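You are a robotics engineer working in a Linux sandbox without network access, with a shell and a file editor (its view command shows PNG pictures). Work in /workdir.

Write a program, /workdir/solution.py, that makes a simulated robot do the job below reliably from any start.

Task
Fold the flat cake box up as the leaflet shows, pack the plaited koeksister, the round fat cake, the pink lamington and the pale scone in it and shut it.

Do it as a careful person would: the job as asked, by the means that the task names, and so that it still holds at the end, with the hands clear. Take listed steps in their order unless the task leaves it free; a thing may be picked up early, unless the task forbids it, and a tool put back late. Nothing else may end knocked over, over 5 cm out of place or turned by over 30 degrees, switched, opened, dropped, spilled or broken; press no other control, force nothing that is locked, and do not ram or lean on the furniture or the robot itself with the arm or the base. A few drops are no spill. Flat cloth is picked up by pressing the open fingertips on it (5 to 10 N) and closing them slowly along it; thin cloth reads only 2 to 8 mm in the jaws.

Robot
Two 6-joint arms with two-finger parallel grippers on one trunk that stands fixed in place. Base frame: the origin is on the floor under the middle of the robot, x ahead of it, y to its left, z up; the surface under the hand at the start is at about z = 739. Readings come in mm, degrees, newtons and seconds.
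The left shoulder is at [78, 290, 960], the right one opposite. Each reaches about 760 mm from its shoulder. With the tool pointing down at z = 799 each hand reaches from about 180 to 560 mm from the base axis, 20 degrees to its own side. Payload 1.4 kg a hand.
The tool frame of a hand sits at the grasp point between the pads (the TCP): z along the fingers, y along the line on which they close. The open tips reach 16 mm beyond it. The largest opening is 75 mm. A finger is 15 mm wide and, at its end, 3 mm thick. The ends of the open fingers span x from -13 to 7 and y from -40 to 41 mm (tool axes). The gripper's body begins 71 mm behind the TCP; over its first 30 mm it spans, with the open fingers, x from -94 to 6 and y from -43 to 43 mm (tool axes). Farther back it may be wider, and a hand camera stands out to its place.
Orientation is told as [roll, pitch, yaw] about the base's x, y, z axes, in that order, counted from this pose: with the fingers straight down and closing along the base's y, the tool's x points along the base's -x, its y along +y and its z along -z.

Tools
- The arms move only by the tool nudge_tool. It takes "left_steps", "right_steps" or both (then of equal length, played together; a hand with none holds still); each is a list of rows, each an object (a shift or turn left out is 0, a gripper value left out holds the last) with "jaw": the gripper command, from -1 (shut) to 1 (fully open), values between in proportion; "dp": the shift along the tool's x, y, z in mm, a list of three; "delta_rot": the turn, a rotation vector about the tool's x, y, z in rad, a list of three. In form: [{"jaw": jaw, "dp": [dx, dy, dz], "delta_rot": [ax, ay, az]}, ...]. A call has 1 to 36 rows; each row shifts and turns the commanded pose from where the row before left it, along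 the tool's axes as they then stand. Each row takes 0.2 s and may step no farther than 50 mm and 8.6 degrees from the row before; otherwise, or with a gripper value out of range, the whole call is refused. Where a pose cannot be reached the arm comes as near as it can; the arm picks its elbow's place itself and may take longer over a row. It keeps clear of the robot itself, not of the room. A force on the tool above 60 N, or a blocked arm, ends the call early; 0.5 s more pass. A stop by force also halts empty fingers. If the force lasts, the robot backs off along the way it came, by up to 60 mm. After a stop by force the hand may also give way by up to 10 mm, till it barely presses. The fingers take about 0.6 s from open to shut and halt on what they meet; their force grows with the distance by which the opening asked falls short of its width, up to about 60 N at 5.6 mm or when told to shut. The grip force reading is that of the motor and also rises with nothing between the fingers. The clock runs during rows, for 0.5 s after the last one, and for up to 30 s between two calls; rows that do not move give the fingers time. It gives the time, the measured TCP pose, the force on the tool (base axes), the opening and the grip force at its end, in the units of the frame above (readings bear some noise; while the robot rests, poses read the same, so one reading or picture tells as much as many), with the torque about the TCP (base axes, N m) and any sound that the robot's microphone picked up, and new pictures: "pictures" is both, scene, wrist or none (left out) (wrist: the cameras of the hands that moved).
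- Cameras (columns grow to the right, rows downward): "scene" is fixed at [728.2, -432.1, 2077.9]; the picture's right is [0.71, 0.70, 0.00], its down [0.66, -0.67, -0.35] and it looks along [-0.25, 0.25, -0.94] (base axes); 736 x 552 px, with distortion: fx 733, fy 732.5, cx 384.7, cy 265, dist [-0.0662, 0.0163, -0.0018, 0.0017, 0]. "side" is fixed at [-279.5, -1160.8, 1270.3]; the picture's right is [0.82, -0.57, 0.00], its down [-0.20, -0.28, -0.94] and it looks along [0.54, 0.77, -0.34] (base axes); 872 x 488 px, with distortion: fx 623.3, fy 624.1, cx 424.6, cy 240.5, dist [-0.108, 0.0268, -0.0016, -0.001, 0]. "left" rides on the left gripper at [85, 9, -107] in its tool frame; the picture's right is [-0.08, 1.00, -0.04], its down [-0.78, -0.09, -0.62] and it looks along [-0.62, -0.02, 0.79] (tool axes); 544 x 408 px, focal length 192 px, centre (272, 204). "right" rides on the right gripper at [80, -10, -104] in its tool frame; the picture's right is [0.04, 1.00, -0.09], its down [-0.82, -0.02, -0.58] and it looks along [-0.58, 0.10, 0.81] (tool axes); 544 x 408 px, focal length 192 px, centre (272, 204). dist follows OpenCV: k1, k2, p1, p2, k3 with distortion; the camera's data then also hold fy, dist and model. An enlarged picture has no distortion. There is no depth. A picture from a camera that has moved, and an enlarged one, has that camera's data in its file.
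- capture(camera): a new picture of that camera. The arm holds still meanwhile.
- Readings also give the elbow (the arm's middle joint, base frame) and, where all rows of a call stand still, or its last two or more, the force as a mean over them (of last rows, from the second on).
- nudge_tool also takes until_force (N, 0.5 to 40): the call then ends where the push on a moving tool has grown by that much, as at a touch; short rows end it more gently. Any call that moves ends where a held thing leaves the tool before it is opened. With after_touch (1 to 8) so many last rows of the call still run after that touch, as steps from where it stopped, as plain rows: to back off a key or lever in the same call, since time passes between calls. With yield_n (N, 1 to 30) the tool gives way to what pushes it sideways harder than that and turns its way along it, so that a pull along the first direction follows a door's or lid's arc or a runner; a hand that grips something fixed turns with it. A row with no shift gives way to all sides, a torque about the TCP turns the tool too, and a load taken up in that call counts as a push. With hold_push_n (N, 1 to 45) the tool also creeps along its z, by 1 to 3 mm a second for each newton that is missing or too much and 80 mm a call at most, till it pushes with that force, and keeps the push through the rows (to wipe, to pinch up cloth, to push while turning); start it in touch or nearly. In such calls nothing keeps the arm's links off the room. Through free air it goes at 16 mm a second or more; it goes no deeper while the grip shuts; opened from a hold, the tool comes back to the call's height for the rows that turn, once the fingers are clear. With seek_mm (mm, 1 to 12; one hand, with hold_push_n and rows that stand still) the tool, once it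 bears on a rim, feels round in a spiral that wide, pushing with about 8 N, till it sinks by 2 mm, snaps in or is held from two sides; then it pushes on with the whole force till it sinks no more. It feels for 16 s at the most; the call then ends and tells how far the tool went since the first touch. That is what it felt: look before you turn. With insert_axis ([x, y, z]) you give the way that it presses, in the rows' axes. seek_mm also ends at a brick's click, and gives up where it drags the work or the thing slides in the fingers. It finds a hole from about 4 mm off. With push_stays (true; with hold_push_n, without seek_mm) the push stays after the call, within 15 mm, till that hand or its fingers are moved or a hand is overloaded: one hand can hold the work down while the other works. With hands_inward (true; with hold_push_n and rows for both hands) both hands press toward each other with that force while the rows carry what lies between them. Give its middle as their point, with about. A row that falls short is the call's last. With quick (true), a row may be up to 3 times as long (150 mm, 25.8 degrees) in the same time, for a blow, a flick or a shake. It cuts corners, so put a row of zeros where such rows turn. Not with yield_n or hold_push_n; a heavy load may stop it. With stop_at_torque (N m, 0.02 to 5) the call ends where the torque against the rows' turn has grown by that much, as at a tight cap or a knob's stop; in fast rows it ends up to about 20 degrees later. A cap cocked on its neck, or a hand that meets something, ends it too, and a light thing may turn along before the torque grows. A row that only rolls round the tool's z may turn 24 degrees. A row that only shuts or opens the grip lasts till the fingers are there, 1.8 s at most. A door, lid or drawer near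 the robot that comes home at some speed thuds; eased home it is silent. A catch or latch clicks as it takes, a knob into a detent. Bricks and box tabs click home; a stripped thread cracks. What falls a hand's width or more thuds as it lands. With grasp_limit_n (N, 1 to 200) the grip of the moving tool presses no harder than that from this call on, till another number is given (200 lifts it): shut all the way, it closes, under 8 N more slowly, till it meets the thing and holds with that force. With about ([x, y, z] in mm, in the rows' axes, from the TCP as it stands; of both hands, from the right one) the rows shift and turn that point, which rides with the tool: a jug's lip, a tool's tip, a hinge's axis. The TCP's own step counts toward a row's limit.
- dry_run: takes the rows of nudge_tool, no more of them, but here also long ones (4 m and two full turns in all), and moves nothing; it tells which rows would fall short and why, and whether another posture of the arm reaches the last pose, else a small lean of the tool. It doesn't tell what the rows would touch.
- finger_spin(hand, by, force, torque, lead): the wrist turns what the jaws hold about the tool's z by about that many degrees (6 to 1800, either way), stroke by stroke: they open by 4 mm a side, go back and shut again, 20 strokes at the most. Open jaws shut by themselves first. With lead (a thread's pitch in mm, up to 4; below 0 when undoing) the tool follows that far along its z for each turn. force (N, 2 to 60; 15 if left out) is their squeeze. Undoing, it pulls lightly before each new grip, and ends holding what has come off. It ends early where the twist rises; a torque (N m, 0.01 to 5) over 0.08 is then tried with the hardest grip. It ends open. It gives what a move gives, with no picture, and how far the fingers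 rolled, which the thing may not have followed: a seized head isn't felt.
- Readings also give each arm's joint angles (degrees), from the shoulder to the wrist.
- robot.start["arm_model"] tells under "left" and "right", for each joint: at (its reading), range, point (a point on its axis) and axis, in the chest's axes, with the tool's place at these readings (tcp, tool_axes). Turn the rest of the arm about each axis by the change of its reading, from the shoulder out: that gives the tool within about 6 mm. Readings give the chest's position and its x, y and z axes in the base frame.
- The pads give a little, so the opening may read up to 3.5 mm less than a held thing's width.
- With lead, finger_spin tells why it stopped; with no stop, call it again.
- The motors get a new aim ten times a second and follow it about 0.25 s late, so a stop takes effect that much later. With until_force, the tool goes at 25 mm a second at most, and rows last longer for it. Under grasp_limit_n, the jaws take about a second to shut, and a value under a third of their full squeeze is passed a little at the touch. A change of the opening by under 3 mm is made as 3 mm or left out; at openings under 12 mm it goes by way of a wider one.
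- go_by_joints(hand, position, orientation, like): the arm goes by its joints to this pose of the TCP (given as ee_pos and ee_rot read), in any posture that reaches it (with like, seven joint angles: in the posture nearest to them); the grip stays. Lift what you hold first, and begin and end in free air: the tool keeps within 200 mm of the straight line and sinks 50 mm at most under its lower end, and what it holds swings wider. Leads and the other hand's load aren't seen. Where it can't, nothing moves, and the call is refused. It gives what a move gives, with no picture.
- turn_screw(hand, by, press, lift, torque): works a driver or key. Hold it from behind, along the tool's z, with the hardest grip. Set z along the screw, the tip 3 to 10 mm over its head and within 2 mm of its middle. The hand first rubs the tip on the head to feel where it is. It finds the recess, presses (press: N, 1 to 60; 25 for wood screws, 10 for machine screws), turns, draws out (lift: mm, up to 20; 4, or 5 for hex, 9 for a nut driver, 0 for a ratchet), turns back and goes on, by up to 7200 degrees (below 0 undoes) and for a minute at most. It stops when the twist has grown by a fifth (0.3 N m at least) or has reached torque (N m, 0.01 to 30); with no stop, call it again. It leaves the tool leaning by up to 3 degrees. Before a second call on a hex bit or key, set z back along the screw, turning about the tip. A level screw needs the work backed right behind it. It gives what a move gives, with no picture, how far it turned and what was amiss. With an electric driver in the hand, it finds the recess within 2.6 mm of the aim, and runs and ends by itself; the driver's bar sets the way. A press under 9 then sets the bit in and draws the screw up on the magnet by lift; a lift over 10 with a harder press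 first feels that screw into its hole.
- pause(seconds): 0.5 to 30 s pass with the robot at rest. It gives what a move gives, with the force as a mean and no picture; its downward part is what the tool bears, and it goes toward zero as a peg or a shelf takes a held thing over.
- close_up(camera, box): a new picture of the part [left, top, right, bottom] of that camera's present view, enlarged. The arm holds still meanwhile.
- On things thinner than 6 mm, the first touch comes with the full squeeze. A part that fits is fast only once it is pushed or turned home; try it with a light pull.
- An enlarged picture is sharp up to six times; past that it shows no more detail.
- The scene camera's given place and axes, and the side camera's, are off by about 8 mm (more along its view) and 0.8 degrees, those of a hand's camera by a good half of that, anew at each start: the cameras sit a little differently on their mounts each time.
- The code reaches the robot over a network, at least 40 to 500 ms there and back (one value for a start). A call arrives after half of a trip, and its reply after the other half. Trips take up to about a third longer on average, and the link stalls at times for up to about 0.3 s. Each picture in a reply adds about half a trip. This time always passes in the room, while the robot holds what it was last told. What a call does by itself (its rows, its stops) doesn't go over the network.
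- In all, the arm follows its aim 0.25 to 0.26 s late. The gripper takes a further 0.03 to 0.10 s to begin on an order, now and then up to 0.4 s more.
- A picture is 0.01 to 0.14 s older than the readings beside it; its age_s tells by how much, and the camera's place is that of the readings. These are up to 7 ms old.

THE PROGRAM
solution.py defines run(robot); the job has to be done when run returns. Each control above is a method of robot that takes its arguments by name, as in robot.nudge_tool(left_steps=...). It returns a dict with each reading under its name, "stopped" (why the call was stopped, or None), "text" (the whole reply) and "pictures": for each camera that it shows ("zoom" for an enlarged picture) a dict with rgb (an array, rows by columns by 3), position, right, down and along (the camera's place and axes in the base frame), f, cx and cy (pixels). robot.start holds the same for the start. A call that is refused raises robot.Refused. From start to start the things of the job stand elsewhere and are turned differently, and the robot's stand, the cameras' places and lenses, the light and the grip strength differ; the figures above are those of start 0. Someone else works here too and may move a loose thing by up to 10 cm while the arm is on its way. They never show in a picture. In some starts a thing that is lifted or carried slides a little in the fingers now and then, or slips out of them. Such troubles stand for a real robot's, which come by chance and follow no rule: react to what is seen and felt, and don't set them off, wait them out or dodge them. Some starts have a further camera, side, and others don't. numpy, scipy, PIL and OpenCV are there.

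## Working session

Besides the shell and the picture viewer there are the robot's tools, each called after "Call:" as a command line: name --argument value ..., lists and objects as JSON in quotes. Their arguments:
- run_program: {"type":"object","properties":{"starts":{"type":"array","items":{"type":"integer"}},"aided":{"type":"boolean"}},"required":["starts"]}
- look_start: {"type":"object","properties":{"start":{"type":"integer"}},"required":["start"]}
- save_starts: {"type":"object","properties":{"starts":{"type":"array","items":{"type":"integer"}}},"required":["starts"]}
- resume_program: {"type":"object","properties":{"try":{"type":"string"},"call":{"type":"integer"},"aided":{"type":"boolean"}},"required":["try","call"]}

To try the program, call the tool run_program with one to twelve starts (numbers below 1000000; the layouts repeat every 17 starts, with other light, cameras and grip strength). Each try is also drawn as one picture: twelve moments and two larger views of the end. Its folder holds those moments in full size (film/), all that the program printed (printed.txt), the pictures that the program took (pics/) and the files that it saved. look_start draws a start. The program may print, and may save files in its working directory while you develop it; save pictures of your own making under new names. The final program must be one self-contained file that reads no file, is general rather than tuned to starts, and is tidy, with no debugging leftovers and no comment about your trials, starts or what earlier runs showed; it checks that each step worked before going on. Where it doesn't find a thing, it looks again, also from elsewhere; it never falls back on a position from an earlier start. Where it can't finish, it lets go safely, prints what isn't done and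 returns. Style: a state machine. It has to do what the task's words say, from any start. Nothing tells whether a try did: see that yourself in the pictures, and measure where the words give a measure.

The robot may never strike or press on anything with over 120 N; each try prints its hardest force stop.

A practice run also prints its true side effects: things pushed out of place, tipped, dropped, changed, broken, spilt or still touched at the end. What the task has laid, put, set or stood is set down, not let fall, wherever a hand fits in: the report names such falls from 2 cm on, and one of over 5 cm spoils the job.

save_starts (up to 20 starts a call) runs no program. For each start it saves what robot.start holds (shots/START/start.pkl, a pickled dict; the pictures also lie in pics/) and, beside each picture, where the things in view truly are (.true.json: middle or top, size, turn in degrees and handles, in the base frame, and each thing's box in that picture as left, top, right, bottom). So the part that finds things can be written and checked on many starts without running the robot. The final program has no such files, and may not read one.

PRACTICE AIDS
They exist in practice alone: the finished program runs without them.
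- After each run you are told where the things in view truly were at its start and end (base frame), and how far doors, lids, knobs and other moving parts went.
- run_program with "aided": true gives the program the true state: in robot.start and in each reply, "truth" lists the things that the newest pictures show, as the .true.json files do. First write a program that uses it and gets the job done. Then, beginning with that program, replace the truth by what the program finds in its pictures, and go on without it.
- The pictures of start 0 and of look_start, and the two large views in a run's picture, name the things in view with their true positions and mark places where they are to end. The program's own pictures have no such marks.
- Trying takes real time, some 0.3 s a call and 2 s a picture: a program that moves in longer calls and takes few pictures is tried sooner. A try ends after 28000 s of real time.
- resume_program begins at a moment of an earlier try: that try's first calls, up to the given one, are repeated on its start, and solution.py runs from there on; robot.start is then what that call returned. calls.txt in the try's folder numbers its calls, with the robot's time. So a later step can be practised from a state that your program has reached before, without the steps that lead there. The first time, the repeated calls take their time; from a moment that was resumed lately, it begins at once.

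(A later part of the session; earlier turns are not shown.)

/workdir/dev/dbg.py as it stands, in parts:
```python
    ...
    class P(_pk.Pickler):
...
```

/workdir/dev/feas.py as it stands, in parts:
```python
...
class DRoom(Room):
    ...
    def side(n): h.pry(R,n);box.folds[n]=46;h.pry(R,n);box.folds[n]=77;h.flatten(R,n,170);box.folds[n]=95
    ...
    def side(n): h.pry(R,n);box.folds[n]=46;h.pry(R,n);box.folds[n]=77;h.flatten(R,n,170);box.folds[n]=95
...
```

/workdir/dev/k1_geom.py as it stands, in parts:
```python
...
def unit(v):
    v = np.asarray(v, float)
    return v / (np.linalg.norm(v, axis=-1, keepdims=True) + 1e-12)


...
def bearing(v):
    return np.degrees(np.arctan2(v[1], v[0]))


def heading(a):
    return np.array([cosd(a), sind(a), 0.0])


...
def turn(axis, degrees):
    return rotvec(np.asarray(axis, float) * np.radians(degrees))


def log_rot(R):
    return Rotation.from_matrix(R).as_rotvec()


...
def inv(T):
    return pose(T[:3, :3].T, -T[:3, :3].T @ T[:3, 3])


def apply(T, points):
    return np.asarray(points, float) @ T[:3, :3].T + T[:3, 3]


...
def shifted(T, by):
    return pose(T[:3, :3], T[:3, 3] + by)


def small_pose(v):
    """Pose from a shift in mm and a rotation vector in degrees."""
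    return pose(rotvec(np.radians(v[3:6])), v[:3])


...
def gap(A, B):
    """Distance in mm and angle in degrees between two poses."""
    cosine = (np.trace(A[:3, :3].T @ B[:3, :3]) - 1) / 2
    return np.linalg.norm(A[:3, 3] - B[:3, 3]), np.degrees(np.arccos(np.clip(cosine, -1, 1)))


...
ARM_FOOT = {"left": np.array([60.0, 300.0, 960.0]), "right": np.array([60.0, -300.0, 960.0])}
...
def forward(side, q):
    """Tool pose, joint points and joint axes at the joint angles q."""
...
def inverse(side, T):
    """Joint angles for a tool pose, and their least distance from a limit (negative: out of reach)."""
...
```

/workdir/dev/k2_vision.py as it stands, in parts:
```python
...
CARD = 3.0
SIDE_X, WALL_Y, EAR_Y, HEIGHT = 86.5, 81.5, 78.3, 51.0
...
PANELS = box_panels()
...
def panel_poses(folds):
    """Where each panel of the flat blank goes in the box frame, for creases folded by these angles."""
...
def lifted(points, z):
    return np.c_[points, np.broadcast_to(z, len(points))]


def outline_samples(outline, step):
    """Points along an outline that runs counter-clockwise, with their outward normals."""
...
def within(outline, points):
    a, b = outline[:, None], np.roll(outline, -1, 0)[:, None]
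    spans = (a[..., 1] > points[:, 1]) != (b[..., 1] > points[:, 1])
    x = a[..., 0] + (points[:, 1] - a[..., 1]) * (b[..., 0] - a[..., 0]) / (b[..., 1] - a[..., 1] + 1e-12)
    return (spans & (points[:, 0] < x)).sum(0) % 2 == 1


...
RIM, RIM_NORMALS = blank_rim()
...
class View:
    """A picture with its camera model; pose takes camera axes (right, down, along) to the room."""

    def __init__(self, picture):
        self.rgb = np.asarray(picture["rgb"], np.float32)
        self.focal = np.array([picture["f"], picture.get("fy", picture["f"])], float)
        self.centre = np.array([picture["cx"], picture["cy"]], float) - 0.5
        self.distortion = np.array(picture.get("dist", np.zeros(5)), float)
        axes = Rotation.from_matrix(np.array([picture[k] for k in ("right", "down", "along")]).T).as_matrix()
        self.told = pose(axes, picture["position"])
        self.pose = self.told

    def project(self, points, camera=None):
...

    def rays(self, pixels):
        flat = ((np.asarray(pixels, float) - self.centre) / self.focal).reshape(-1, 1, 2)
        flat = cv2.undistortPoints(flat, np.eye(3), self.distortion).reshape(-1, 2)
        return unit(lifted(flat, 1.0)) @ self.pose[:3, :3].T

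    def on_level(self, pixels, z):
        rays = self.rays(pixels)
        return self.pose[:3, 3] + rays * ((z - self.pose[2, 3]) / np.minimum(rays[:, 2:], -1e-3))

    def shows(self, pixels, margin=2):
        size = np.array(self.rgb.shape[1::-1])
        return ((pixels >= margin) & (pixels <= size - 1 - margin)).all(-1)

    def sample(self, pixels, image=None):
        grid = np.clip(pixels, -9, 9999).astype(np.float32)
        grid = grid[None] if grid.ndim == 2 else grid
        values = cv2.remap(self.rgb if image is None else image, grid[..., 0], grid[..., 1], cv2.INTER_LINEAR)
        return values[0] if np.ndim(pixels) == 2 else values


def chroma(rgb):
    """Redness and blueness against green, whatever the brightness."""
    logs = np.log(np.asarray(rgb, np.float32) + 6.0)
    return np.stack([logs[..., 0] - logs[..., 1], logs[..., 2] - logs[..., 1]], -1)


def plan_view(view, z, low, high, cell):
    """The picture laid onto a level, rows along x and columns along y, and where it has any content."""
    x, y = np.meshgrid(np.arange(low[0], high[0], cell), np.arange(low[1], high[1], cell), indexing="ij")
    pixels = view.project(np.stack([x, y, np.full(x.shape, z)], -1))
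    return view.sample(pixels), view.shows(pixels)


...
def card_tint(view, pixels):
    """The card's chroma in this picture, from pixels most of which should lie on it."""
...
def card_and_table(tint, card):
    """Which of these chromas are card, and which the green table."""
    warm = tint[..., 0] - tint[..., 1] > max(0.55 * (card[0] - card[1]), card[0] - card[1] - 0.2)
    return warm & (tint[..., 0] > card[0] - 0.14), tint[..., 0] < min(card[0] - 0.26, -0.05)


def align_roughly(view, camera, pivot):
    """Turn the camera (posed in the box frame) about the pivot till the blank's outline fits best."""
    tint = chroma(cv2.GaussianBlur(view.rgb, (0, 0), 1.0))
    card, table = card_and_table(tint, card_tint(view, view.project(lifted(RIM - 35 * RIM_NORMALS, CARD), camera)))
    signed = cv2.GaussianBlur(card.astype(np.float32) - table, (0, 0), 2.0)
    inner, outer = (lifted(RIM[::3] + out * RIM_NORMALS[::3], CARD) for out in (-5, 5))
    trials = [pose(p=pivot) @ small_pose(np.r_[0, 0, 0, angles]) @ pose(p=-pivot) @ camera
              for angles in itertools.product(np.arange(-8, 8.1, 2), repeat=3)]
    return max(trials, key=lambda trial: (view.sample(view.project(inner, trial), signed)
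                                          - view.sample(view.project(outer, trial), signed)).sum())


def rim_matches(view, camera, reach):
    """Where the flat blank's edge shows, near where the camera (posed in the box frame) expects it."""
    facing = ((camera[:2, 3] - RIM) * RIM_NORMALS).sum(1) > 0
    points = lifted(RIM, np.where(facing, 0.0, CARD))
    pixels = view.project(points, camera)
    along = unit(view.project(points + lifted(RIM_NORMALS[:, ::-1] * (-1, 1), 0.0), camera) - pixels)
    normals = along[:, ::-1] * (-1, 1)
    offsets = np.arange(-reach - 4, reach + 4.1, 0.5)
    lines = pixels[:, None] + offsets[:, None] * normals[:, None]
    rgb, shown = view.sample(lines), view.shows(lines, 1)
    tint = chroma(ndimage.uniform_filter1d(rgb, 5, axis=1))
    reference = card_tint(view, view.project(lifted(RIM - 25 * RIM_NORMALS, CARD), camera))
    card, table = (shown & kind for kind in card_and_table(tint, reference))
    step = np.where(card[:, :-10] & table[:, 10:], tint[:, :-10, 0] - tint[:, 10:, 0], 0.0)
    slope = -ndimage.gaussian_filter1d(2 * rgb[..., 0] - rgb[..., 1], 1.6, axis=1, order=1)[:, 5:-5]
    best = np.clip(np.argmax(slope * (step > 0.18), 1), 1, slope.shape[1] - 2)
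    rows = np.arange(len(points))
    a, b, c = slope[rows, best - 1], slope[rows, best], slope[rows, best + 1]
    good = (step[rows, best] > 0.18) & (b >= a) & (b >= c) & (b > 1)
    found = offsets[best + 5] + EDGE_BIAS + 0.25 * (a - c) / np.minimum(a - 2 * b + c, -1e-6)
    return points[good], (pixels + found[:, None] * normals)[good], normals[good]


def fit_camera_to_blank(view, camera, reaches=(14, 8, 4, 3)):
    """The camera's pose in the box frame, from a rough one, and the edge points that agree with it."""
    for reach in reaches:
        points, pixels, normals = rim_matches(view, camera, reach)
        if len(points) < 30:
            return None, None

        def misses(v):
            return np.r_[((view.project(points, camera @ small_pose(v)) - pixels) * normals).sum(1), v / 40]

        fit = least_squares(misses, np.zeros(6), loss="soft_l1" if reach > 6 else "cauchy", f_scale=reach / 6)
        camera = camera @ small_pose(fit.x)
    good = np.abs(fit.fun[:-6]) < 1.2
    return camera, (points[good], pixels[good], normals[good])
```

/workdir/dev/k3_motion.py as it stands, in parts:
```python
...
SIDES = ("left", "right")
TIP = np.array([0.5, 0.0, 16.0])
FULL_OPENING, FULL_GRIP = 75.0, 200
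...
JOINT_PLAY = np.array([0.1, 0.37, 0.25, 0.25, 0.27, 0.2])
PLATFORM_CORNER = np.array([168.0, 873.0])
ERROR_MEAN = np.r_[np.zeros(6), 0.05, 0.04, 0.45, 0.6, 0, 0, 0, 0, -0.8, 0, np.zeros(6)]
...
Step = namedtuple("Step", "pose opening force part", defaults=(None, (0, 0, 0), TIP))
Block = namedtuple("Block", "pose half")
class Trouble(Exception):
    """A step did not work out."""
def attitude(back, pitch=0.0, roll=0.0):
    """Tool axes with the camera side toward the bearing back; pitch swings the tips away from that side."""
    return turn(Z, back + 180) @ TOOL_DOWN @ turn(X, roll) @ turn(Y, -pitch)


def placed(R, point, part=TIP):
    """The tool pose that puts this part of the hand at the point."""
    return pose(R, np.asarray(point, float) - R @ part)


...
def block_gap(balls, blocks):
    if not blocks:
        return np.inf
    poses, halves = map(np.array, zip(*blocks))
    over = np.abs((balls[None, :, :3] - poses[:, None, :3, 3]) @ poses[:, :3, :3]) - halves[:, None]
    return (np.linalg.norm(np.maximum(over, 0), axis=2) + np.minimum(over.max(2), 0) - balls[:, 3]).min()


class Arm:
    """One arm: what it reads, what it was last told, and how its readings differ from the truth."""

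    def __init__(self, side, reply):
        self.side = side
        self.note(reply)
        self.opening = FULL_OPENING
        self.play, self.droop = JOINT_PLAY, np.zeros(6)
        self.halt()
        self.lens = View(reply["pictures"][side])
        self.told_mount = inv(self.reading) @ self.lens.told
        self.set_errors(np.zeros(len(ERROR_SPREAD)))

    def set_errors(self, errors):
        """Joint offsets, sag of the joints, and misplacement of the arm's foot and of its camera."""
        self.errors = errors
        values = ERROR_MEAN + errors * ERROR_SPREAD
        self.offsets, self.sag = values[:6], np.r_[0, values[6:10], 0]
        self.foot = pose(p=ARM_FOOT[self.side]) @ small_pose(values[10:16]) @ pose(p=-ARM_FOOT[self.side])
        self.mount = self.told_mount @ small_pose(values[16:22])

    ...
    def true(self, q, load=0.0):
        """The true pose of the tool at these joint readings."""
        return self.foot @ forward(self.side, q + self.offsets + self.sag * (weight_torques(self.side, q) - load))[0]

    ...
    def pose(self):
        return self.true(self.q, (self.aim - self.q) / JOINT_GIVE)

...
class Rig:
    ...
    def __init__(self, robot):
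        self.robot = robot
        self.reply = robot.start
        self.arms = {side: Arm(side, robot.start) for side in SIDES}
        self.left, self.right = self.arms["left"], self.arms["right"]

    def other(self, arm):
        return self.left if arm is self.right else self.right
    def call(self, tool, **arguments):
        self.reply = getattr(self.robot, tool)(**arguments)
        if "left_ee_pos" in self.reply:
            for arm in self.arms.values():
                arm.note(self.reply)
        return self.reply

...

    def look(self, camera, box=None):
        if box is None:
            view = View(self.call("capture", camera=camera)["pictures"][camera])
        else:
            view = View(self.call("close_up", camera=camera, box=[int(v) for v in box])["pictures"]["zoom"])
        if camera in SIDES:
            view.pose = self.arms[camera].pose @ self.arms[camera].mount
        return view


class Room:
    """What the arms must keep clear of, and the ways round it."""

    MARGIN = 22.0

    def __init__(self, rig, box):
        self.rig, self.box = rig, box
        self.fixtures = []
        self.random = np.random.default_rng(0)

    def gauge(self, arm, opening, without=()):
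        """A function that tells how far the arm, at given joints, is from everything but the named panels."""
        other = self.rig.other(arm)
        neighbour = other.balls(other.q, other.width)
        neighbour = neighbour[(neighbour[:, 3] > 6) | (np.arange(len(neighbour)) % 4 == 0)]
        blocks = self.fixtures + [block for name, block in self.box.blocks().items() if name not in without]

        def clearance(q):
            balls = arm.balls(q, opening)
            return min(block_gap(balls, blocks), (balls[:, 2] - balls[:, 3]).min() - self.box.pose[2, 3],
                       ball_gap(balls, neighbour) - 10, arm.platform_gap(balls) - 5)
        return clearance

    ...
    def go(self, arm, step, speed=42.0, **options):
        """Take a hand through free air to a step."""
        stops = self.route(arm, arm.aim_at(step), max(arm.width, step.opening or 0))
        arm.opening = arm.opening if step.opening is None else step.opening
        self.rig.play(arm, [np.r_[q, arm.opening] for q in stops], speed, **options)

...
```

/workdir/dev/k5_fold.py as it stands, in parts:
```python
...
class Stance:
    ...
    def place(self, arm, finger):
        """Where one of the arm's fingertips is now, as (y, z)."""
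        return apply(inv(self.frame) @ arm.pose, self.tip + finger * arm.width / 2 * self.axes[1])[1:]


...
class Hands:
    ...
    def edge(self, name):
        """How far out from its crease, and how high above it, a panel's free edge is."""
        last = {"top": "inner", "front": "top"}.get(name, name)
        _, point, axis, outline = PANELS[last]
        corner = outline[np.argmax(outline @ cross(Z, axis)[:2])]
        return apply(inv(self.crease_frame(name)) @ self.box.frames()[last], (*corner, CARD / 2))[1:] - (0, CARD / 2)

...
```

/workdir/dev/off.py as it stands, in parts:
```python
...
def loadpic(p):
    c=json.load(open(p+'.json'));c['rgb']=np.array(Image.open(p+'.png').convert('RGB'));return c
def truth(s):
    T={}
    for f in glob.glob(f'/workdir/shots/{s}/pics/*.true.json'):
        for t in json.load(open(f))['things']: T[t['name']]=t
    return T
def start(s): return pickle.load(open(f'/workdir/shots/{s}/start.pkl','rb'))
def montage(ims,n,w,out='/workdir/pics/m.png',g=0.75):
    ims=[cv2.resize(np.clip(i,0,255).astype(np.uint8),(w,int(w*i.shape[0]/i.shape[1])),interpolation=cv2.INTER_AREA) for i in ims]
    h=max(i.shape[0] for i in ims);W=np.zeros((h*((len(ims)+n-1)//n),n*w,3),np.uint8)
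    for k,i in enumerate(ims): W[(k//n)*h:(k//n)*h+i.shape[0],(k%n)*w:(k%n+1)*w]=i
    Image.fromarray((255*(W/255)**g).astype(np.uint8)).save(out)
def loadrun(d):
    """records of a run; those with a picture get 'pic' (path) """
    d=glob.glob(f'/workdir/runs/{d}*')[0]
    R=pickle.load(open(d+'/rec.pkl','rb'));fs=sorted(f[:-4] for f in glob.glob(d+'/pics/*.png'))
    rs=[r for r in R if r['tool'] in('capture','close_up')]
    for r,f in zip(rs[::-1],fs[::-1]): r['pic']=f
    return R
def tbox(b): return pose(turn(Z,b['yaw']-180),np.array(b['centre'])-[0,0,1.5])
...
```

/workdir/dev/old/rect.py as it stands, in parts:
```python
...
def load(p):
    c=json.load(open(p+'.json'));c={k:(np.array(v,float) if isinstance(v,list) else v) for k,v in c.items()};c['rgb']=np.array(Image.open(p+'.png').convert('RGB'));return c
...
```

```bash
cd /workdir
cp dev/k2_vision.py dev/old/k2_v1.py
python3 - <<'E'
s=open('/workdir/dev/k2_vision.py').read()
a=s.index('def plan_view(');b=s.index('def align_roughly(')
new='''class Palette:
    """The chroma of the card and the redness of the green table, as one camera shows them."""

    def __init__(self, card, table):
        self.card, self.table = np.asarray(card), table

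    @classmethod
    def of_blank(cls, view, camera):
        """From a picture of the flat blank, whose camera is roughly posed in the box frame."""
        inner, outer = (view.project(lifted(RIM + out * RIM_NORMALS, CARD), camera) for out in (-30, 20))
        inner, outer = (chroma(view.sample(pixels))[view.shows(pixels)] for pixels in (inner, outer))
        if min(len(inner), len(outer)) < 20:
            raise Trouble("the flat box is out of view")
        warmth = inner[:, 0] - inner[:, 1]
        card = np.median(inner[warmth >= np.percentile(warmth, 80) - 0.1], 0)
        return cls(card, min(np.percentile(outer[:, 0], 30), card[0] - 0.24))

    def is_table(self, tint):
        return tint[..., 0] < (self.table + self.card[0] - 0.12) / 2

    def is_card(self, tint):
        warmth, own = tint[..., 0] - tint[..., 1], self.card[0] - self.card[1]
        return (warmth > max(0.55 * own, own - 0.18)) & (tint[..., 0] > self.card[0] - 0.14)

    def is_dough(self, tint):
        redder, bluer = np.moveaxis(tint - self.card, -1, 0)
        return (redder > 0.1) & (redder - bluer > 0.3)

    def is_icing(self, tint):
        redder, bluer = np.moveaxis(tint - self.card, -1, 0)
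        return (redder > 0.02) & (bluer > 0.16)


class Plan:
    """A picture laid onto the level z, rows along x and columns along y."""

    def __init__(self, view, z, low=(-200, -1000), high=(1200, 750), cell=4.0):
        x, y = np.meshgrid(np.arange(low[0], high[0], cell), np.arange(low[1], high[1], cell), indexing="ij")
        self.cell, self.points = cell, np.stack([x, y, np.full(x.shape, z)], -1)
        pixels = view.project(self.points)
        self.shown = view.shows(pixels)
        self.rgb = cv2.GaussianBlur(view.sample(pixels), (0, 0), 0.8)
        self.tint = chroma(self.rgb)

    def match(self, inside, outside, outlines, angles, depths=(32, 20), face=None):
        """The pose at which outlines best part two masks, and how well (1 at best); face limits this to one side."""
        half = int((np.linalg.norm(np.concatenate(outlines), axis=1).max() + depths[1]) / self.cell) + 1
        grid = np.stack(np.meshgrid(*[np.arange(-half, half + 1) * self.cell] * 2, indexing="ij"), -1)
        shape = ndimage.binary_closing(np.any([within(o, grid.reshape(-1, 2)) for o in outlines], 0).reshape(grid.shape[:2]))
        inner = shape & (ndimage.distance_transform_edt(shape) * self.cell <= depths[0])
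        outer = ~shape & (ndimage.distance_transform_edt(~shape) * self.cell <= depths[1])
        if face is not None:
            outer &= grid @ face > 0
        pattern = (inner / inner.sum() - outer / outer.sum()).astype(np.float32) / 2
        signed = (inside.astype(np.float32) - outside) * self.shown
        best = (None, -1.0)
        for angle in angles:
            turned = cv2.warpAffine(pattern, cv2.getRotationMatrix2D((half, half), angle, 1), pattern.shape)
            _, score, _, (column, row) = cv2.minMaxLoc(cv2.matchTemplate(signed, turned, cv2.TM_CCORR))
            if score > best[1]:
                best = (pose(turn(Z, angle), self.points[row + half, column + half]), score)
        return best


def search_blank(view, z):
    """Rough pose of the flat blank on the level z, and how well it matches."""
    plan = Plan(view, z)
    middle = plan.shown & (np.abs(plan.points[..., :2] - (520, -100)) < (230, 420)).all(-1)
    red, blue = np.moveaxis(plan.tint - np.median(plan.tint[middle & (plan.tint[..., 0] < np.percentile(plan.tint[middle, 0], 40))], 0), -1, 0)
    return plan.match((red > 0.18) & (blue < 0.02) & (plan.tint[..., 0] - plan.tint[..., 1] > 0.17), red < 0.1,
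                      [panel[3] for panel in PANELS.values()], range(0, 360, 3))


'''
s=s[:a]+new+s[b:]
s=s.replace('''    card, table = card_and_table(tint, card_tint(view, view.project(lifted(RIM - 35 * RIM_NORMALS, CARD), camera)))
    signed = cv2.GaussianBlur(card.astype(np.float32) - table, (0, 0), 2.0)
''','''    palette = Palette.of_blank(view, camera)
    signed = cv2.GaussianBlur(palette.is_card(tint).astype(np.float32) - palette.is_table(tint), (0, 0), 2.0)
''')
s=s.replace('''    reference = card_tint(view, view.project(lifted(RIM - 25 * RIM_NORMALS, CARD), camera))
    card, table = (shown & kind for kind in card_and_table(tint, reference))
    step = np.where(card[:, :-10] & table[:, 10:], tint[:, :-10, 0] - tint[:, 10:, 0], 0.0)
''','''    palette = Palette.of_blank(view, camera)
    step = ((shown & palette.is_card(tint))[:, :-10] & (shown & palette.is_table(tint))[:, 10:]
            & (tint[:, :-10, 0] - tint[:, 10:, 0] > 0.45 * (palette.card[0] - palette.table)))
''')
s=s.replace("slope * (step > 0.18)","slope * step").replace("(step[rows, best] > 0.18)","step[rows, best]")
s=s.replace('''    def __init__(self, picture):
        self.rgb = np.asarray(picture["rgb"], np.float32)''','''    def __init__(self, picture, palette=None):
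        self.rgb, self.palette = np.asarray(picture["rgb"], np.float32), palette''')
open('/workdir/dev/k2_vision.py','w').write(s)
E
cat > dev/k4_scene.py <<'E'


# ---------------------------------------------------------------- what stands on the table

TABLE_Z = 739.0
TRAY_SIZE, TRAY_RIM, TRAY_FLOOR = np.array([320.0, 132.0]), 12.0, 5.0
LEAFLET_WIDTH, LEAFLET_HEIGHT, LEAFLET_LEAN = 425.0, 300.0, 27.0


def rectangle(size):
    return np.array([(-1, -1), (1, -1), (1, 1), (-1, 1)]) * size / 2


def enclose(points):
    """The smallest rectangle round some points on a level: its pose, with x along its length, and its size."""
    middle, size, angle = cv2.minAreaRect(points[:, :2].astype(np.float32))
    return pose(turn(Z, angle + 90 * (size[1] > size[0])), (*middle, points[0, 2])), np.sort(size)[::-1]


def bounding_line(points, inner, towards):
    """The frame of the straight edge that bounds the points in about this direction; its x points outward."""
    angles = towards + np.arange(-15, 15.1, 0.5)
    reaches = np.array([((points - inner) @ heading(angle)).max() for angle in angles])
    best = np.argmin(reaches)
    return pose(turn(Z, angles[best]), inner + reaches[best] * heading(angles[best]))


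class Table:
    """The table's near edge, the wall along its left edge, the leaflet's stand and the tray."""

    def __init__(self, view, z):
        plan = Plan(view, z)
        bare = ndimage.binary_opening(plan.shown & view.palette.is_table(plan.tint), iterations=2)
        labels, _ = ndimage.label(bare)
        top = plan.points[bare & (np.bincount(labels.ravel())[labels] > 0.1 * bare.sum())]
        self.edge = bounding_line(top, np.array([480, -200, z]), 180)
        self.wall = bounding_line(top, np.array([560, 100, z]), 90)
        cakes = view.palette.is_dough(plan.tint)
        pale = ~bare & ~view.palette.is_card(plan.tint) & (plan.rgb[..., 0] > np.median(plan.rgb[bare, 0]))
        self.tray, score = plan.match(pale | cakes, bare, [rectangle(TRAY_SIZE)], range(0, 180, 3), (70, 20))
        self.tray_size = TRAY_SIZE + 20
        log('tray',score*10)
        if score < 0.4:
            raise Trouble("the tray isn't to be seen")
        pale &= (np.abs(apply(inv(self.tray), plan.points)[..., :2]) > self.tray_size / 2).any(-1)
        self.leaflet, score = plan.match(pale, bare, [rectangle((24, LEAFLET_WIDTH))], range(-45, 46, 2), (24, 16), (-1, 0))
        log('  leaf',score*10)
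        self.leaflet = self.leaflet @ pose(p=(-12, 0, 0))

    def blocks(self):
        stand = self.leaflet @ pose(turn(Y, LEAFLET_LEAN)) @ pose(p=(60, 0, LEAFLET_HEIGHT / 2))
        return {"wall": Block(self.wall @ pose(p=(100, 0, 400)), np.array([100, 900, 700])),
                "leaflet": Block(stand, np.array([60, LEAFLET_WIDTH / 2 + 10, LEAFLET_HEIGHT / 2])),
                "tray": Block(self.tray, np.r_[self.tray_size / 2, 35])}
E
cat > /tmp/a.py <<'E'
exec(open('/workdir/dev/off.py').read())
def log(*a): print(*[f'{x:.1f}' if isinstance(x,float) else x for x in a],end=' ')
ims=[]
for s in range(17):
    t0=time.time();T=truth(s);st=start(s);v=View(st['pictures']['scene']);B=tbox(T['flat cake box'])
    b,sc=search_blank(v,739);cam,m=fit_camera_to_blank(v,inv(b)@v.pose,(6,4,3));v.pose=B@cam;v.palette=Palette.of_blank(v,cam)
    log(s,sc*10,np.round(gap(b,B)),len(m[0]))
    tb=Table(v,B[2,3]);print('edge',apply(inv(tb.edge),[[0,-150,0],[0,-300,0]])[:,0].round(),round(bearing(tb.edge[:,0])),round(bearing(tb.wall[:,0])),round(time.time()-t0,1))
    im=v.rgb.copy()
    def line(P,c): cv2.polylines(im,[v.project(np.concatenate([np.linspace(a,b,9) for a,b in zip(P,P[1:])])).round().astype(np.int32)],False,c,2)
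    line(apply(tb.edge,[[0,-500,0],[0,400,0]]),(255,0,0));line(apply(tb.wall,[[0,-300,0],[0,300,0]]),(0,0,255))
    line(apply(tb.tray,lifted(rectangle(tb.tray_size)[[0,1,2,3,0]],0)),(255,255,0))
    line(apply(tb.leaflet@pose(turn(Y,LEAFLET_LEAN)),[[0,-212,0],[0,212,0],[0,212,300],[0,-212,300],[0,-212,0]]),(255,0,255));ims.append(im)
montage(ims,5,340)
E
python3 /tmp/a.py
```

```text
0 7.9 [15.  1.] 323 tray 7.4   leaf 7.9 edge [166. 162.] 178 88 0.4
1 7.9 [27.  2.] 352 tray 6.9   leaf 8.3 edge [242. 225.] 174 84 0.4
2 7.1 [24.  2.] 317 tray 6.7   leaf 8.8 edge [290. 273.] 174 84 0.4
3 6.8 [8. 0.] 278 tray 6.7   leaf 8.3 edge [306. 292.] 174 84 0.4
4 7.8 [23.  1.] 344 tray 7.3   leaf 8.4 edge [269. 280.] -176 94 0.4
5 6.6 [6. 0.] 293 tray 7.4   leaf 8.7 edge [214. 197.] 174 84 0.4
6 5.3 [22.  2.] 199 tray 8.6   leaf 8.7 edge [285. 287.] -180 105 0.4
7 6.6 [12.  0.] 287 tray 6.5   leaf 8.4 edge [281. 289.] -177 93 0.4
8 7.6 [11.  1.] 339 tray 6.5   leaf 8.6 edge [310. 292.] 173 84 0.4
9 5.1 [17.  2.] 229 tray 6.7   leaf 6.4 edge [174. 164.] 176 86 0.4
10 7.2 [10.  0.] 320 tray 5.7   leaf 8.8 edge [279. 262.] 174 84 0.4
11 6.1 [28.  0.] 223 tray 5.9   leaf 7.7 edge [186. 203.] -174 96 0.4
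12 6.3 [18.  2.] 270 tray 5.1   leaf 8.9 edge [328. 328.] 180 90 0.4
13 8.1 [11.  1.] 359 tray 6.7   leaf 8.2 edge [205. 197.] 177 88 0.4
14 5.6 [14.  1.] 295 tray 8.8   leaf 9.1 edge [240. 229.] 176 105 0.4
15 6.5 [18.  0.] 267 tray 5.1   leaf 8.9 edge [342. 303.] 165 105 0.4
16 7.7 [12.  1.] 319 tray 4.0   leaf 9.0 edge [197. 211.] -174 96 0.4
```

View /workdir/pics/m.png

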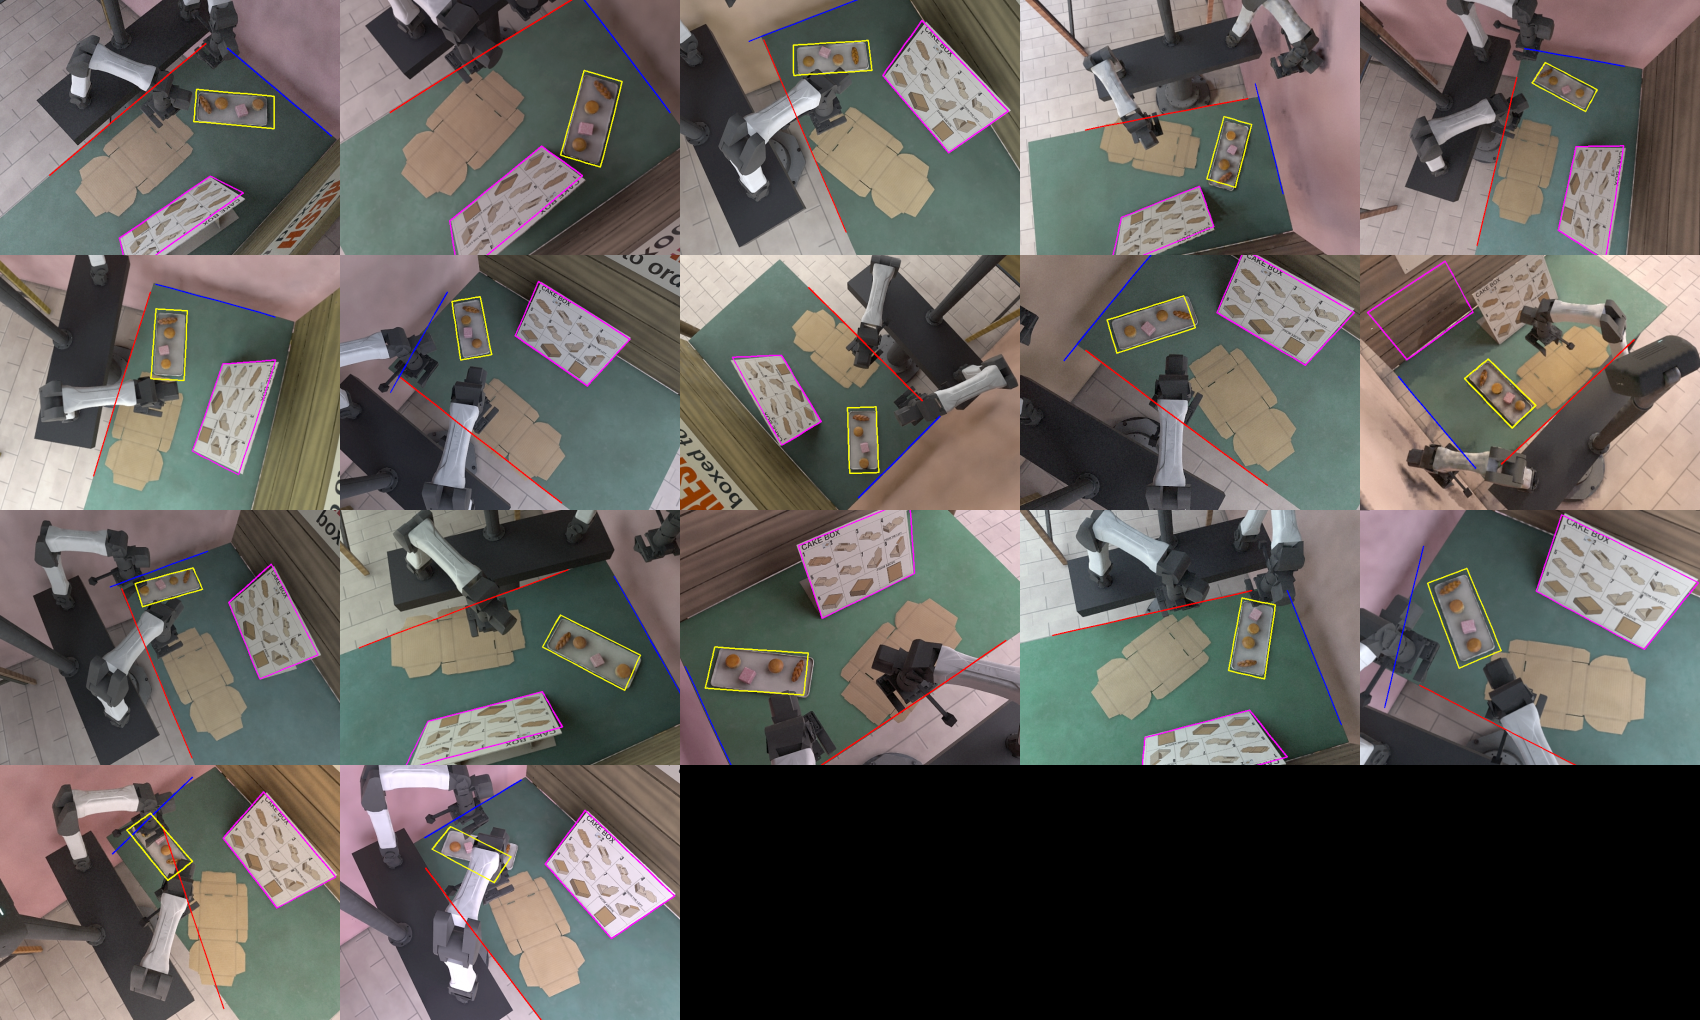

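```bash
cd /workdir; python3 - <<'E'
import re
s=open('/workdir/dev/k2_vision.py').read()
a=s.index('def fit_camera_to_blank(')
s=s[:a]+'''def slid(v):
    """Pose from a level shift in mm and a turn about the upright in degrees."""
    return pose(turn(Z, v[2]), (v[0], v[1], 0))


def fit_camera_to_blank(view, camera, reaches=(14, 8, 4, 3), level=False):
    """The camera's pose in the box frame, from a rough one, or None; with level, its height and tilt are known."""
    def moved(v):
        return slid(v) @ camera if level else camera @ small_pose(v)

    def misses(v):
        return np.r_[((view.project(points, moved(v)) - pixels) * normals).sum(1), v / 40]

    for reach in reaches:
        points, pixels, normals = rim_matches(view, camera, reach)
        if len(points) < 70:
            return None
        fit = least_squares(misses, np.zeros(3 if level else 6), loss="soft_l1" if reach > 6 else "cauchy", f_scale=reach / 6)
        camera = moved(fit.x)
    log('  rim',len(points),int((np.abs(fit.fun) < 1.0).sum()))
    return camera if (np.abs(fit.fun) < 1.0).mean() > 0.8 else None
'''
s=s.replace('''        self.told = pose(axes, picture["position"])
        self.pose = self.told
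''','''        self.pose = pose(axes, picture["position"])
''')
s=s.replace('''    def rays(self, pixels):
        flat = ((np.asarray(pixels, float) - self.centre) / self.focal).reshape(-1, 1, 2)
        flat = cv2.undistortPoints(flat, np.eye(3), self.distortion).reshape(-1, 2)
        return unit(lifted(flat, 1.0)) @ self.pose[:3, :3].T

    def on_level(self, pixels, z):
        rays = self.rays(pixels)
        return self.pose[:3, 3] + rays * ((z - self.pose[2, 3]) / np.minimum(rays[:, 2:], -1e-3))

''','')
open('/workdir/dev/k2_vision.py','w').write(s)

s=open('/workdir/dev/k3_motion.py').read()
s=s.replace('''        self.lens = View(reply["pictures"][side])
        self.told_mount = inv(self.reading) @ self.lens.told
''','''        self.told_mount = inv(self.reading) @ View(reply["pictures"][side]).pose
        self.sightings, self.tips = [], []
''')
s=s.replace('''        self.left, self.right = self.arms["left"], self.arms["right"]
''','''        self.left, self.right = self.arms["left"], self.arms["right"]
        self.cameras = {name: View(robot.start["pictures"][name]) for name in ("scene", *SIDES)}
''')
a=s.index('    def look(self, camera');b=s.index('class Room:')
s=s[:a]+'''    def look(self, name, points=None):
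        """A new picture from a camera, enlarged to the part that shows these points."""
        camera = self.cameras[name]
        if name in SIDES:
            camera.pose = self.arms[name].pose @ self.arms[name].mount
        if points is None:
            picture = self.call("capture", camera=name)["pictures"][name]
        else:
            size = np.array(camera.rgb.shape[1::-1])
            pixels = np.clip(camera.project(points), 0, size)
            half = size / 2 * max(0.15, (np.ptp(pixels, axis=0) / size).max())
            middle = np.clip((pixels.min(0) + pixels.max(0)) / 2, half, size - half)
            part = np.r_[middle - half, middle + half].round().astype(int).tolist()
            picture = self.call("close_up", camera=name, box=part)["pictures"]["zoom"]
        view = View(picture, camera.palette)
        view.pose = camera.pose
        return view


'''+s[b:]
s=s.replace('''        self.fixtures = []
''','''        self.fixtures = {}
''')
s=s.replace('''    def gauge(self, arm''','''    def blocks(self, without=()):
        return [block for name, block in {**self.fixtures, **self.box.blocks()}.items() if name not in without]

    def gauge(self, arm''')
s=s.replace("self.fixtures + [block for name, block in self.box.blocks().items() if name not in without]","self.blocks(without)")
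s=s.replace('''class Arm:
''','''def hidden(eye, balls, points):
    """Which of the points the balls hide from the eye."""
    rays, middles = unit(points - eye), balls[:, :3] - eye
    along = rays @ middles.T
    return ((along > balls[:, 3]) & ((middles ** 2).sum(1) - along ** 2 < balls[:, 3] ** 2)).any(1)


class Arm:
''')
s+='''
    def lookout(self, arm, points):
        """A step to wait at, where the arm hides few of the points from the scene camera and its own camera shows many."""
        camera, eye = self.rig.cameras[arm.side], self.rig.cameras["scene"].pose[:3, 3]
        choices = []
        for towards, out, z, swing, pitch in itertools.product(LOOKOUT_BEARINGS[arm.side], (150, 230), (935, 1010),
                                                               (-70, -35, 0, 35, 70), (5, 30)):
            T = placed(attitude(towards + 180 + swing, pitch), ARM_FOOT[arm.side] * (1, 1, 0) + out * heading(towards) + z * Z)
            step = Step(arm.foot @ T, FULL_OPENING)
            q, margin = arm.joints(step)
            if margin > 5:
                balls, lens = arm.balls(q, FULL_OPENING), step.pose @ arm.mount
                seen = camera.shows(camera.project(points, lens), 12) & ~hidden(lens[:3, 3], balls + (0, 0, 0, 2), points)
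                choices.append((seen.mean() - 4 * hidden(eye, balls + (0, 0, 0, 15), points).mean()
                                - np.linalg.norm(lens[:3, 3] - points.mean(0)) / 1000, step))
        for _, step in sorted(choices, key=lambda choice: -choice[0]):
            if self.gauge(arm, FULL_OPENING)(arm.joints(step)[0]) > 30:
                return step
        raise Trouble("the %s arm has no room to stand aside" % arm.side)
'''
s=s.replace('''PLATFORM_CORNER =''','''LOOKOUT_BEARINGS = {"left": (-40, -20, 0), "right": (-100, -75, -50, -25, 0, 25)}
PLATFORM_CORNER =''')
open('/workdir/dev/k3_motion.py','w').write(s)

s=open('/workdir/dev/k4_scene.py').read()
a=s.index('def bounding_line')
s=s[:a].replace('300.0, 27.0','300.0, 30.0')+'''def table_corner(top):
    """The frame of the table's near left corner, from points on its top; x points away from the robot, y to the left."""
    def reaches(angle):
        return ((((480, -200) - top[:, :2]) @ heading(angle)[:2]).max(), ((top[:, :2] - (560, 100)) @ heading(angle + 90)[:2]).max())

    R = turn(Z, min(np.arange(-15, 15.1, 0.5), key=lambda angle: np.dot(reaches(angle), (2, 1))))
    return pose(R, R @ ((top @ R)[:, 0].min(), (top @ R)[:, 1].max(), top[0, 2]))


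def find_leaflet(plan, palette, tray):
    """The frame of the middle of the leaflet's lower edge, with x pointing to its back."""
    bare = palette.is_table(plan.tint)
    white = ~bare & ~palette.is_card(plan.tint) & (plan.rgb[..., 1] > np.median(plan.rgb[bare & plan.shown, 1]))
    white &= (np.abs(apply(inv(tray.pose), plan.points)) > tray.half + 10).any(-1)
    frame, score = plan.match(white, bare, [rectangle((24, LEAFLET_WIDTH))], range(-45, 46, 2), (24, 16), (-1, 0))
    log('  leaf',score*10)
    return frame @ pose(p=(-12, 0, 0))


def find_tray(view, z):
    """The tray as a block."""
    plan = Plan(view, z + TRAY_RIM)
    bare = view.palette.is_table(plan.tint)
    pale = ~bare & ~view.palette.is_card(plan.tint) & (plan.rgb[..., 0] > np.median(plan.rgb[bare & plan.shown, 0]))
    pale |= view.palette.is_dough(plan.tint)
    rough, score = plan.match(pale, bare, [rectangle(TRAY_SIZE)], range(0, 180, 3), (70, 20))
    log('tray',score*10)
    if score < 0.35:
        raise Trouble("the tray isn't to be seen")
    near = (np.abs(apply(inv(rough), plan.points)[..., :2]) < TRAY_SIZE / 2 + (36, 16)).all(-1)
    frame, size = enclose(plan.points[ndimage.binary_opening(near & ~bare, iterations=5)])
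    if (np.abs(size - TRAY_SIZE) > (36, 16)).any():
        frame, size = rough, TRAY_SIZE
    return Block(shifted(frame, -TRAY_RIM * Z), np.r_[size / 2 + 2, TRAY_RIM])


def find_fixtures(view, z):
    """The table's near left corner, and blocks for the wall beside it, the leaflet's stand and the tray."""
    plan = Plan(view, z)
    bare = ndimage.binary_opening(plan.shown & view.palette.is_table(plan.tint), iterations=2)
    labels, _ = ndimage.label(bare)
    corner = table_corner(plan.points[bare & (np.bincount(labels.ravel())[labels] > 0.01 * bare.sum())])
    tray = find_tray(view, z)
    stand = find_leaflet(plan, view.palette, tray) @ pose(turn(Y, LEAFLET_LEAN)) @ pose(p=(60, 0, LEAFLET_HEIGHT / 2))
    return corner, {"wall": Block(corner @ pose(p=(0, 100, 400)), np.array([900, 100, 700])), "tray": tray,
                    "leaflet": Block(stand, np.array([60, LEAFLET_WIDTH / 2 + 10, LEAFLET_HEIGHT / 2]))}


def choose_place(box, fixtures, corner, liked, leeway, pried):
    """A pose for the box near the one that the arms like: clear of the fixtures, and well on the table.

    A fingertip that closes on the point pried must not have to climb the table's edge."""
    rim = np.concatenate([apply(T, lifted(outline_samples(PANELS[name][3], 20)[0], CARD)) for name, T in panel_poses(box.folds).items()])

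    def cost(place):
        balls = np.c_[apply(place, rim), np.zeros(len(rim))]
        inset = apply(inv(corner) @ place, [(-SIDE_X, 70, 0), (-SIDE_X, -250, 0), (*pried, 0)])[:, 0]
        lacks = np.array([30 - block_gap(balls, [fixtures["tray"]]), 50 - block_gap(balls, [fixtures["leaflet"]]),
                          22 - inset[:2].min(), 16 - abs(inset[2] - 4)])
        off = np.r_[place[:2, 3] - liked[:2, 3], bearing(place[:, 0]) - bearing(liked[:, 0])] / leeway
        return off @ off + (np.maximum(lacks, 0) ** 2).sum() / 50

    return min((liked @ slid(np.multiply(off, leeway)) for off in itertools.product(np.linspace(-2.4, 2.4, 17), repeat=3)), key=cost)


# ---------------------------------------------------------------- getting to know an arm by its pictures of the flat blank

def tip_corners(width):
    return np.array([[5.5, sign * (width / 2 + 1.1), 15.7] for sign in (-1, 1)])


def find_tips(view, mount, width):
    """The directions in which a hand's camera sees its two dark fingertips against a lighter ground, or None."""
    found = []
    grey = cv2.GaussianBlur(view.rgb[..., :2].mean(-1), (0, 0), 0.8)
    rows, columns = np.indices(grey.shape)
    for corner in tip_corners(width):
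        tip, shank = view.project(np.array([corner, corner - (4, 0, 25)]), mount)
        length, ahead = np.linalg.norm(tip - shank), unit(tip - shank)
        near = np.hypot(columns - tip[0], rows - tip[1]) < 1.1 * length
        dark, light = np.percentile(grey[near], (2, 60))
        labels, count = ndimage.label(ndimage.binary_opening(near & (grey < (dark + light) / 2)))
        if count == 0 or light < 1.6 * dark:
            return None
        finger = np.argwhere(labels == 1 + np.argmax(np.bincount(labels.ravel())[1:]))[:, ::-1]
        reach = finger @ ahead
        end = finger[reach > reach.max() - 0.05 * length].mean(0)
        found.append(end + (reach.max() - end @ ahead) * ahead)
        if np.linalg.norm(found[-1] - tip) > 0.85 * length:
            return None
    return (np.array(found) - view.centre) / view.focal


def fit_arm(arm):
    """Fit the arm's errors to its sightings (joints, camera pose) and to its fingertips' directions; gives the misses in mm."""
    def misses(errors):
        arm.set_errors(errors)
        parts = []
        for q, camera in arm.sightings:
            off = inv(arm.true(q) @ pose(p=TIP)) @ camera @ inv(arm.mount) @ pose(p=TIP)
            parts.append(np.r_[off[:3, 3] / 0.7, np.degrees(log_rot(off[:3, :3])) / 0.15])
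        for width, directions in arm.tips:
            tips = apply(inv(arm.mount), tip_corners(width))
            parts.append(450 * (tips[:, :2] / tips[:, 2:] - directions).ravel())
        return np.concatenate(parts + [errors])

    fit = least_squares(misses, arm.errors, loss="soft_l1", f_scale=2.0, max_nfev=12)
    return 0.7 * np.linalg.norm(misses(fit.x)[:6 * len(arm.sightings)].reshape(-1, 6)[:, :3], axis=1)


def survey_steps(room, arm, count):
    """Varied steps above the blank from which its edge shows well, in a short order."""
    blank, camera, steps, joints = room.box.pose, room.rig.cameras[arm.side], [], []
    for point in apply(blank, list(itertools.product((-40, 60), (-120, 0, 90, 180, 300), (70, 135)))):
        for swing, pitch, roll in itertools.product((-80, -40, 0, 40, 80), (-10, 20, 45), (-45, -20, 0, 20, 45)):
            T = placed(attitude(bearing(ARM_FOOT[arm.side] - point) + swing, pitch, roll), point)
            q, margin = inverse(arm.side, T)
            if margin > 9:
                pixels = camera.project(apply(blank, lifted(RIM[::4], CARD)), T @ arm.mount)
                if (camera.shows(pixels) & (pixels[:, 1] < camera.centre[1] + 25)).mean() > 0.45:
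                    steps.append(Step(T, FULL_OPENING))
                    joints.append(q)
    weights, clearance = np.array([1.5, 1.5, 1, 1, 1, 0.6]), room.gauge(arm, FULL_OPENING)
    joints, chosen = np.array(joints).reshape(-1, 6), []
    left = list(range(len(steps)))
    while left and len(chosen) < count:
        known = [q for q, _ in arm.sightings] + list(joints[chosen])
        novelty = cdist(joints * weights, known * weights).min(1) if known else -np.linalg.norm(joints - joints.mean(0), axis=1)
        best = left.pop(np.argmax(novelty[left]))
        chosen += [best] * bool(clearance(joints[best]) > 45)
    return [steps[k] for k in chosen[:1] + sorted(chosen[1:], key=lambda k: joints[k, 5])]


def survey(room, arm, count):
    """Look at the flat blank from some more places, and fit the arm's errors to all that it has seen."""
    blank = room.box.pose
    for step in survey_steps(room, arm, count):
        room.go(arm, step, rest=1)
        view = room.rig.look(arm.side)
        camera = fit_camera_to_blank(view, align_roughly(view, inv(blank) @ view.pose, (inv(blank) @ arm.pose)[:3, 3]))
        if camera is None:
            continue
        arm.sightings.append((arm.q, blank @ camera))
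        palette = Palette.of_blank(view, camera)
        room.rig.cameras[arm.side].palette = view.palette or palette
        around = np.concatenate([tip_corners(arm.width + more) + 12 * X for more in (-30, 0, 36)])
        if len(arm.tips) < 2 and palette.is_card(chroma(view.sample(view.project(around, arm.mount)))).all():
            directions = find_tips(room.rig.look(arm.side, apply(arm.pose, around - 18 * X)), arm.mount, arm.width)
            arm.tips += [] if directions is None else [(arm.width, directions)]
            log('  tips',directions is not None)
        if len(arm.sightings) == 1:
            fit_arm(arm)
    while arm.sightings:
        misses = fit_arm(arm)
        log('fit',arm.side,misses,len(arm.tips))
        if misses.max() < 3:
            break
        del arm.sightings[np.argmax(misses)]
'''
open('/workdir/dev/k4_scene.py','w').write(s)
E
cat > /tmp/a.py <<'E'
exec(open('/workdir/dev/off.py').read())
for r in ('007','046'):
    R=loadrun(r)
    for x in R:
        if x['tool']=='close_up':
            p=loadpic(x['pic']);v=View(p);c=x['kw']['camera']
            if c in SIDES:
                print(r,c,x['kw'],p['cx'],p['cy'],gap(inv(forward(c,x['arms'][c].get('q',np.zeros(6)))[0])@v.pose,Arm(c,start(4)).told_mount) if 'q' in x['arms'][c] else gap(inv(x['arms'][c]['reading'])@v.pose,Arm(c,start(4)).told_mount))
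            else: print(r,c,x['kw'],p['cx'],p['cy'],gap(v.pose,View(start(4)['pictures'][c]).pose))
E
python3 /tmp/a.py
```

```text
Traceback (most recent call last):
  File "/tmp/a.py", line 8, in <module>
    print(r,c,x['kw'],p['cx'],p['cy'],gap(inv(forward(c,x['arms'][c].get('q',np.zeros(6)))[0])@v.pose,Arm(c,start(4)).told_mount) if 'q' in x['arms'][c] else gap(inv(x['arms'][c]['reading'])@v.pose,Arm(c,start(4)).told_mount))
                                                                                                                                            ~^^^^^^^^
KeyError: 'arms'
```

```bash
cd /workdir; python3 - <<'E'
import json
for f in ('runs/007_start4/pics/025_right.json','runs/007_start4/pics/026_zoom.json','runs/007_start4/pics/025_left.json','runs/002_start14/pics/001_zoom.json','runs/002_start14/pics/000_scene.json','runs/046_start4/pics/325_zoom.json','shots/4/pics/000_side.json'):
    try: print(f,json.load(open(f)))
    except Exception as e: pass
E
```

```text
runs/007_start4/pics/026_zoom.json {'position': [428.1, 6.4, 938.6], 'right': [0.818, -0.5744, -0.0303], 'down': [-0.4806, -0.7114, 0.5127], 'along': [-0.3161, -0.4049, -0.858], 'f': 498.7, 'cx': 280.9, 'cy': 298.6, 'age_s': 0.107}
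runs/007_start4/pics/025_left.json {'position': [428.0, 6.4, 938.6], 'right': [0.818, -0.5744, -0.0304], 'down': [-0.4806, -0.7115, 0.5127], 'along': [-0.3162, -0.4048, -0.8581], 'f': 168.7, 'cx': 272.0, 'cy': 204.0, 'age_s': 0.079}
runs/002_start14/pics/001_zoom.json {'position': [254.7, -77.9, 1812.7], 'right': [0.3622, -0.9321, 0.0], 'down': [-0.8924, -0.3468, -0.2888], 'along': [0.2692, 0.1046, -0.9574], 'f': 1251.7, 'cx': 54.0, 'cy': 509.8, 'age_s': 0.089}
runs/002_start14/pics/000_scene.json {'position': [254.7, -77.9, 1812.7], 'right': [0.3622, -0.9321, 0.0], 'down': [-0.8924, -0.3468, -0.2888], 'along': [0.2692, 0.1046, -0.9574], 'f': 690.2, 'cx': 370.1, 'cy': 277.9, 'fy': 689.3, 'dist': [-0.0291, 0.0098, -0.0002, 0.0001, 0], 'model': 'radial', 'age_s': 0.092}
runs/046_start4/pics/325_zoom.json {'position': [30.2, -803.9, 1231.8], 'right': [0.8293, -0.5588, 0.0], 'down': [-0.2528, -0.3751, -0.8919], 'along': [0.4984, 0.7396, -0.4523], 'f': 1851.2, 'cx': 587.2, 'cy': 98.4, 'age_s': 0.09}
shots/4/pics/000_side.json {'position': [30.2, -803.9, 1231.8], 'right': [0.8293, -0.5588, 0.0], 'down': [-0.2528, -0.3751, -0.8919], 'along': [0.4984, 0.7396, -0.4523], 'f': 532.3, 'cx': 452.7, 'cy': 250.0, 'fy': 531.2, 'dist': [-0.0963, 0.03, -0.0009, -0.0004, 0], 'model': 'radial', 'age_s': 0.088}
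```

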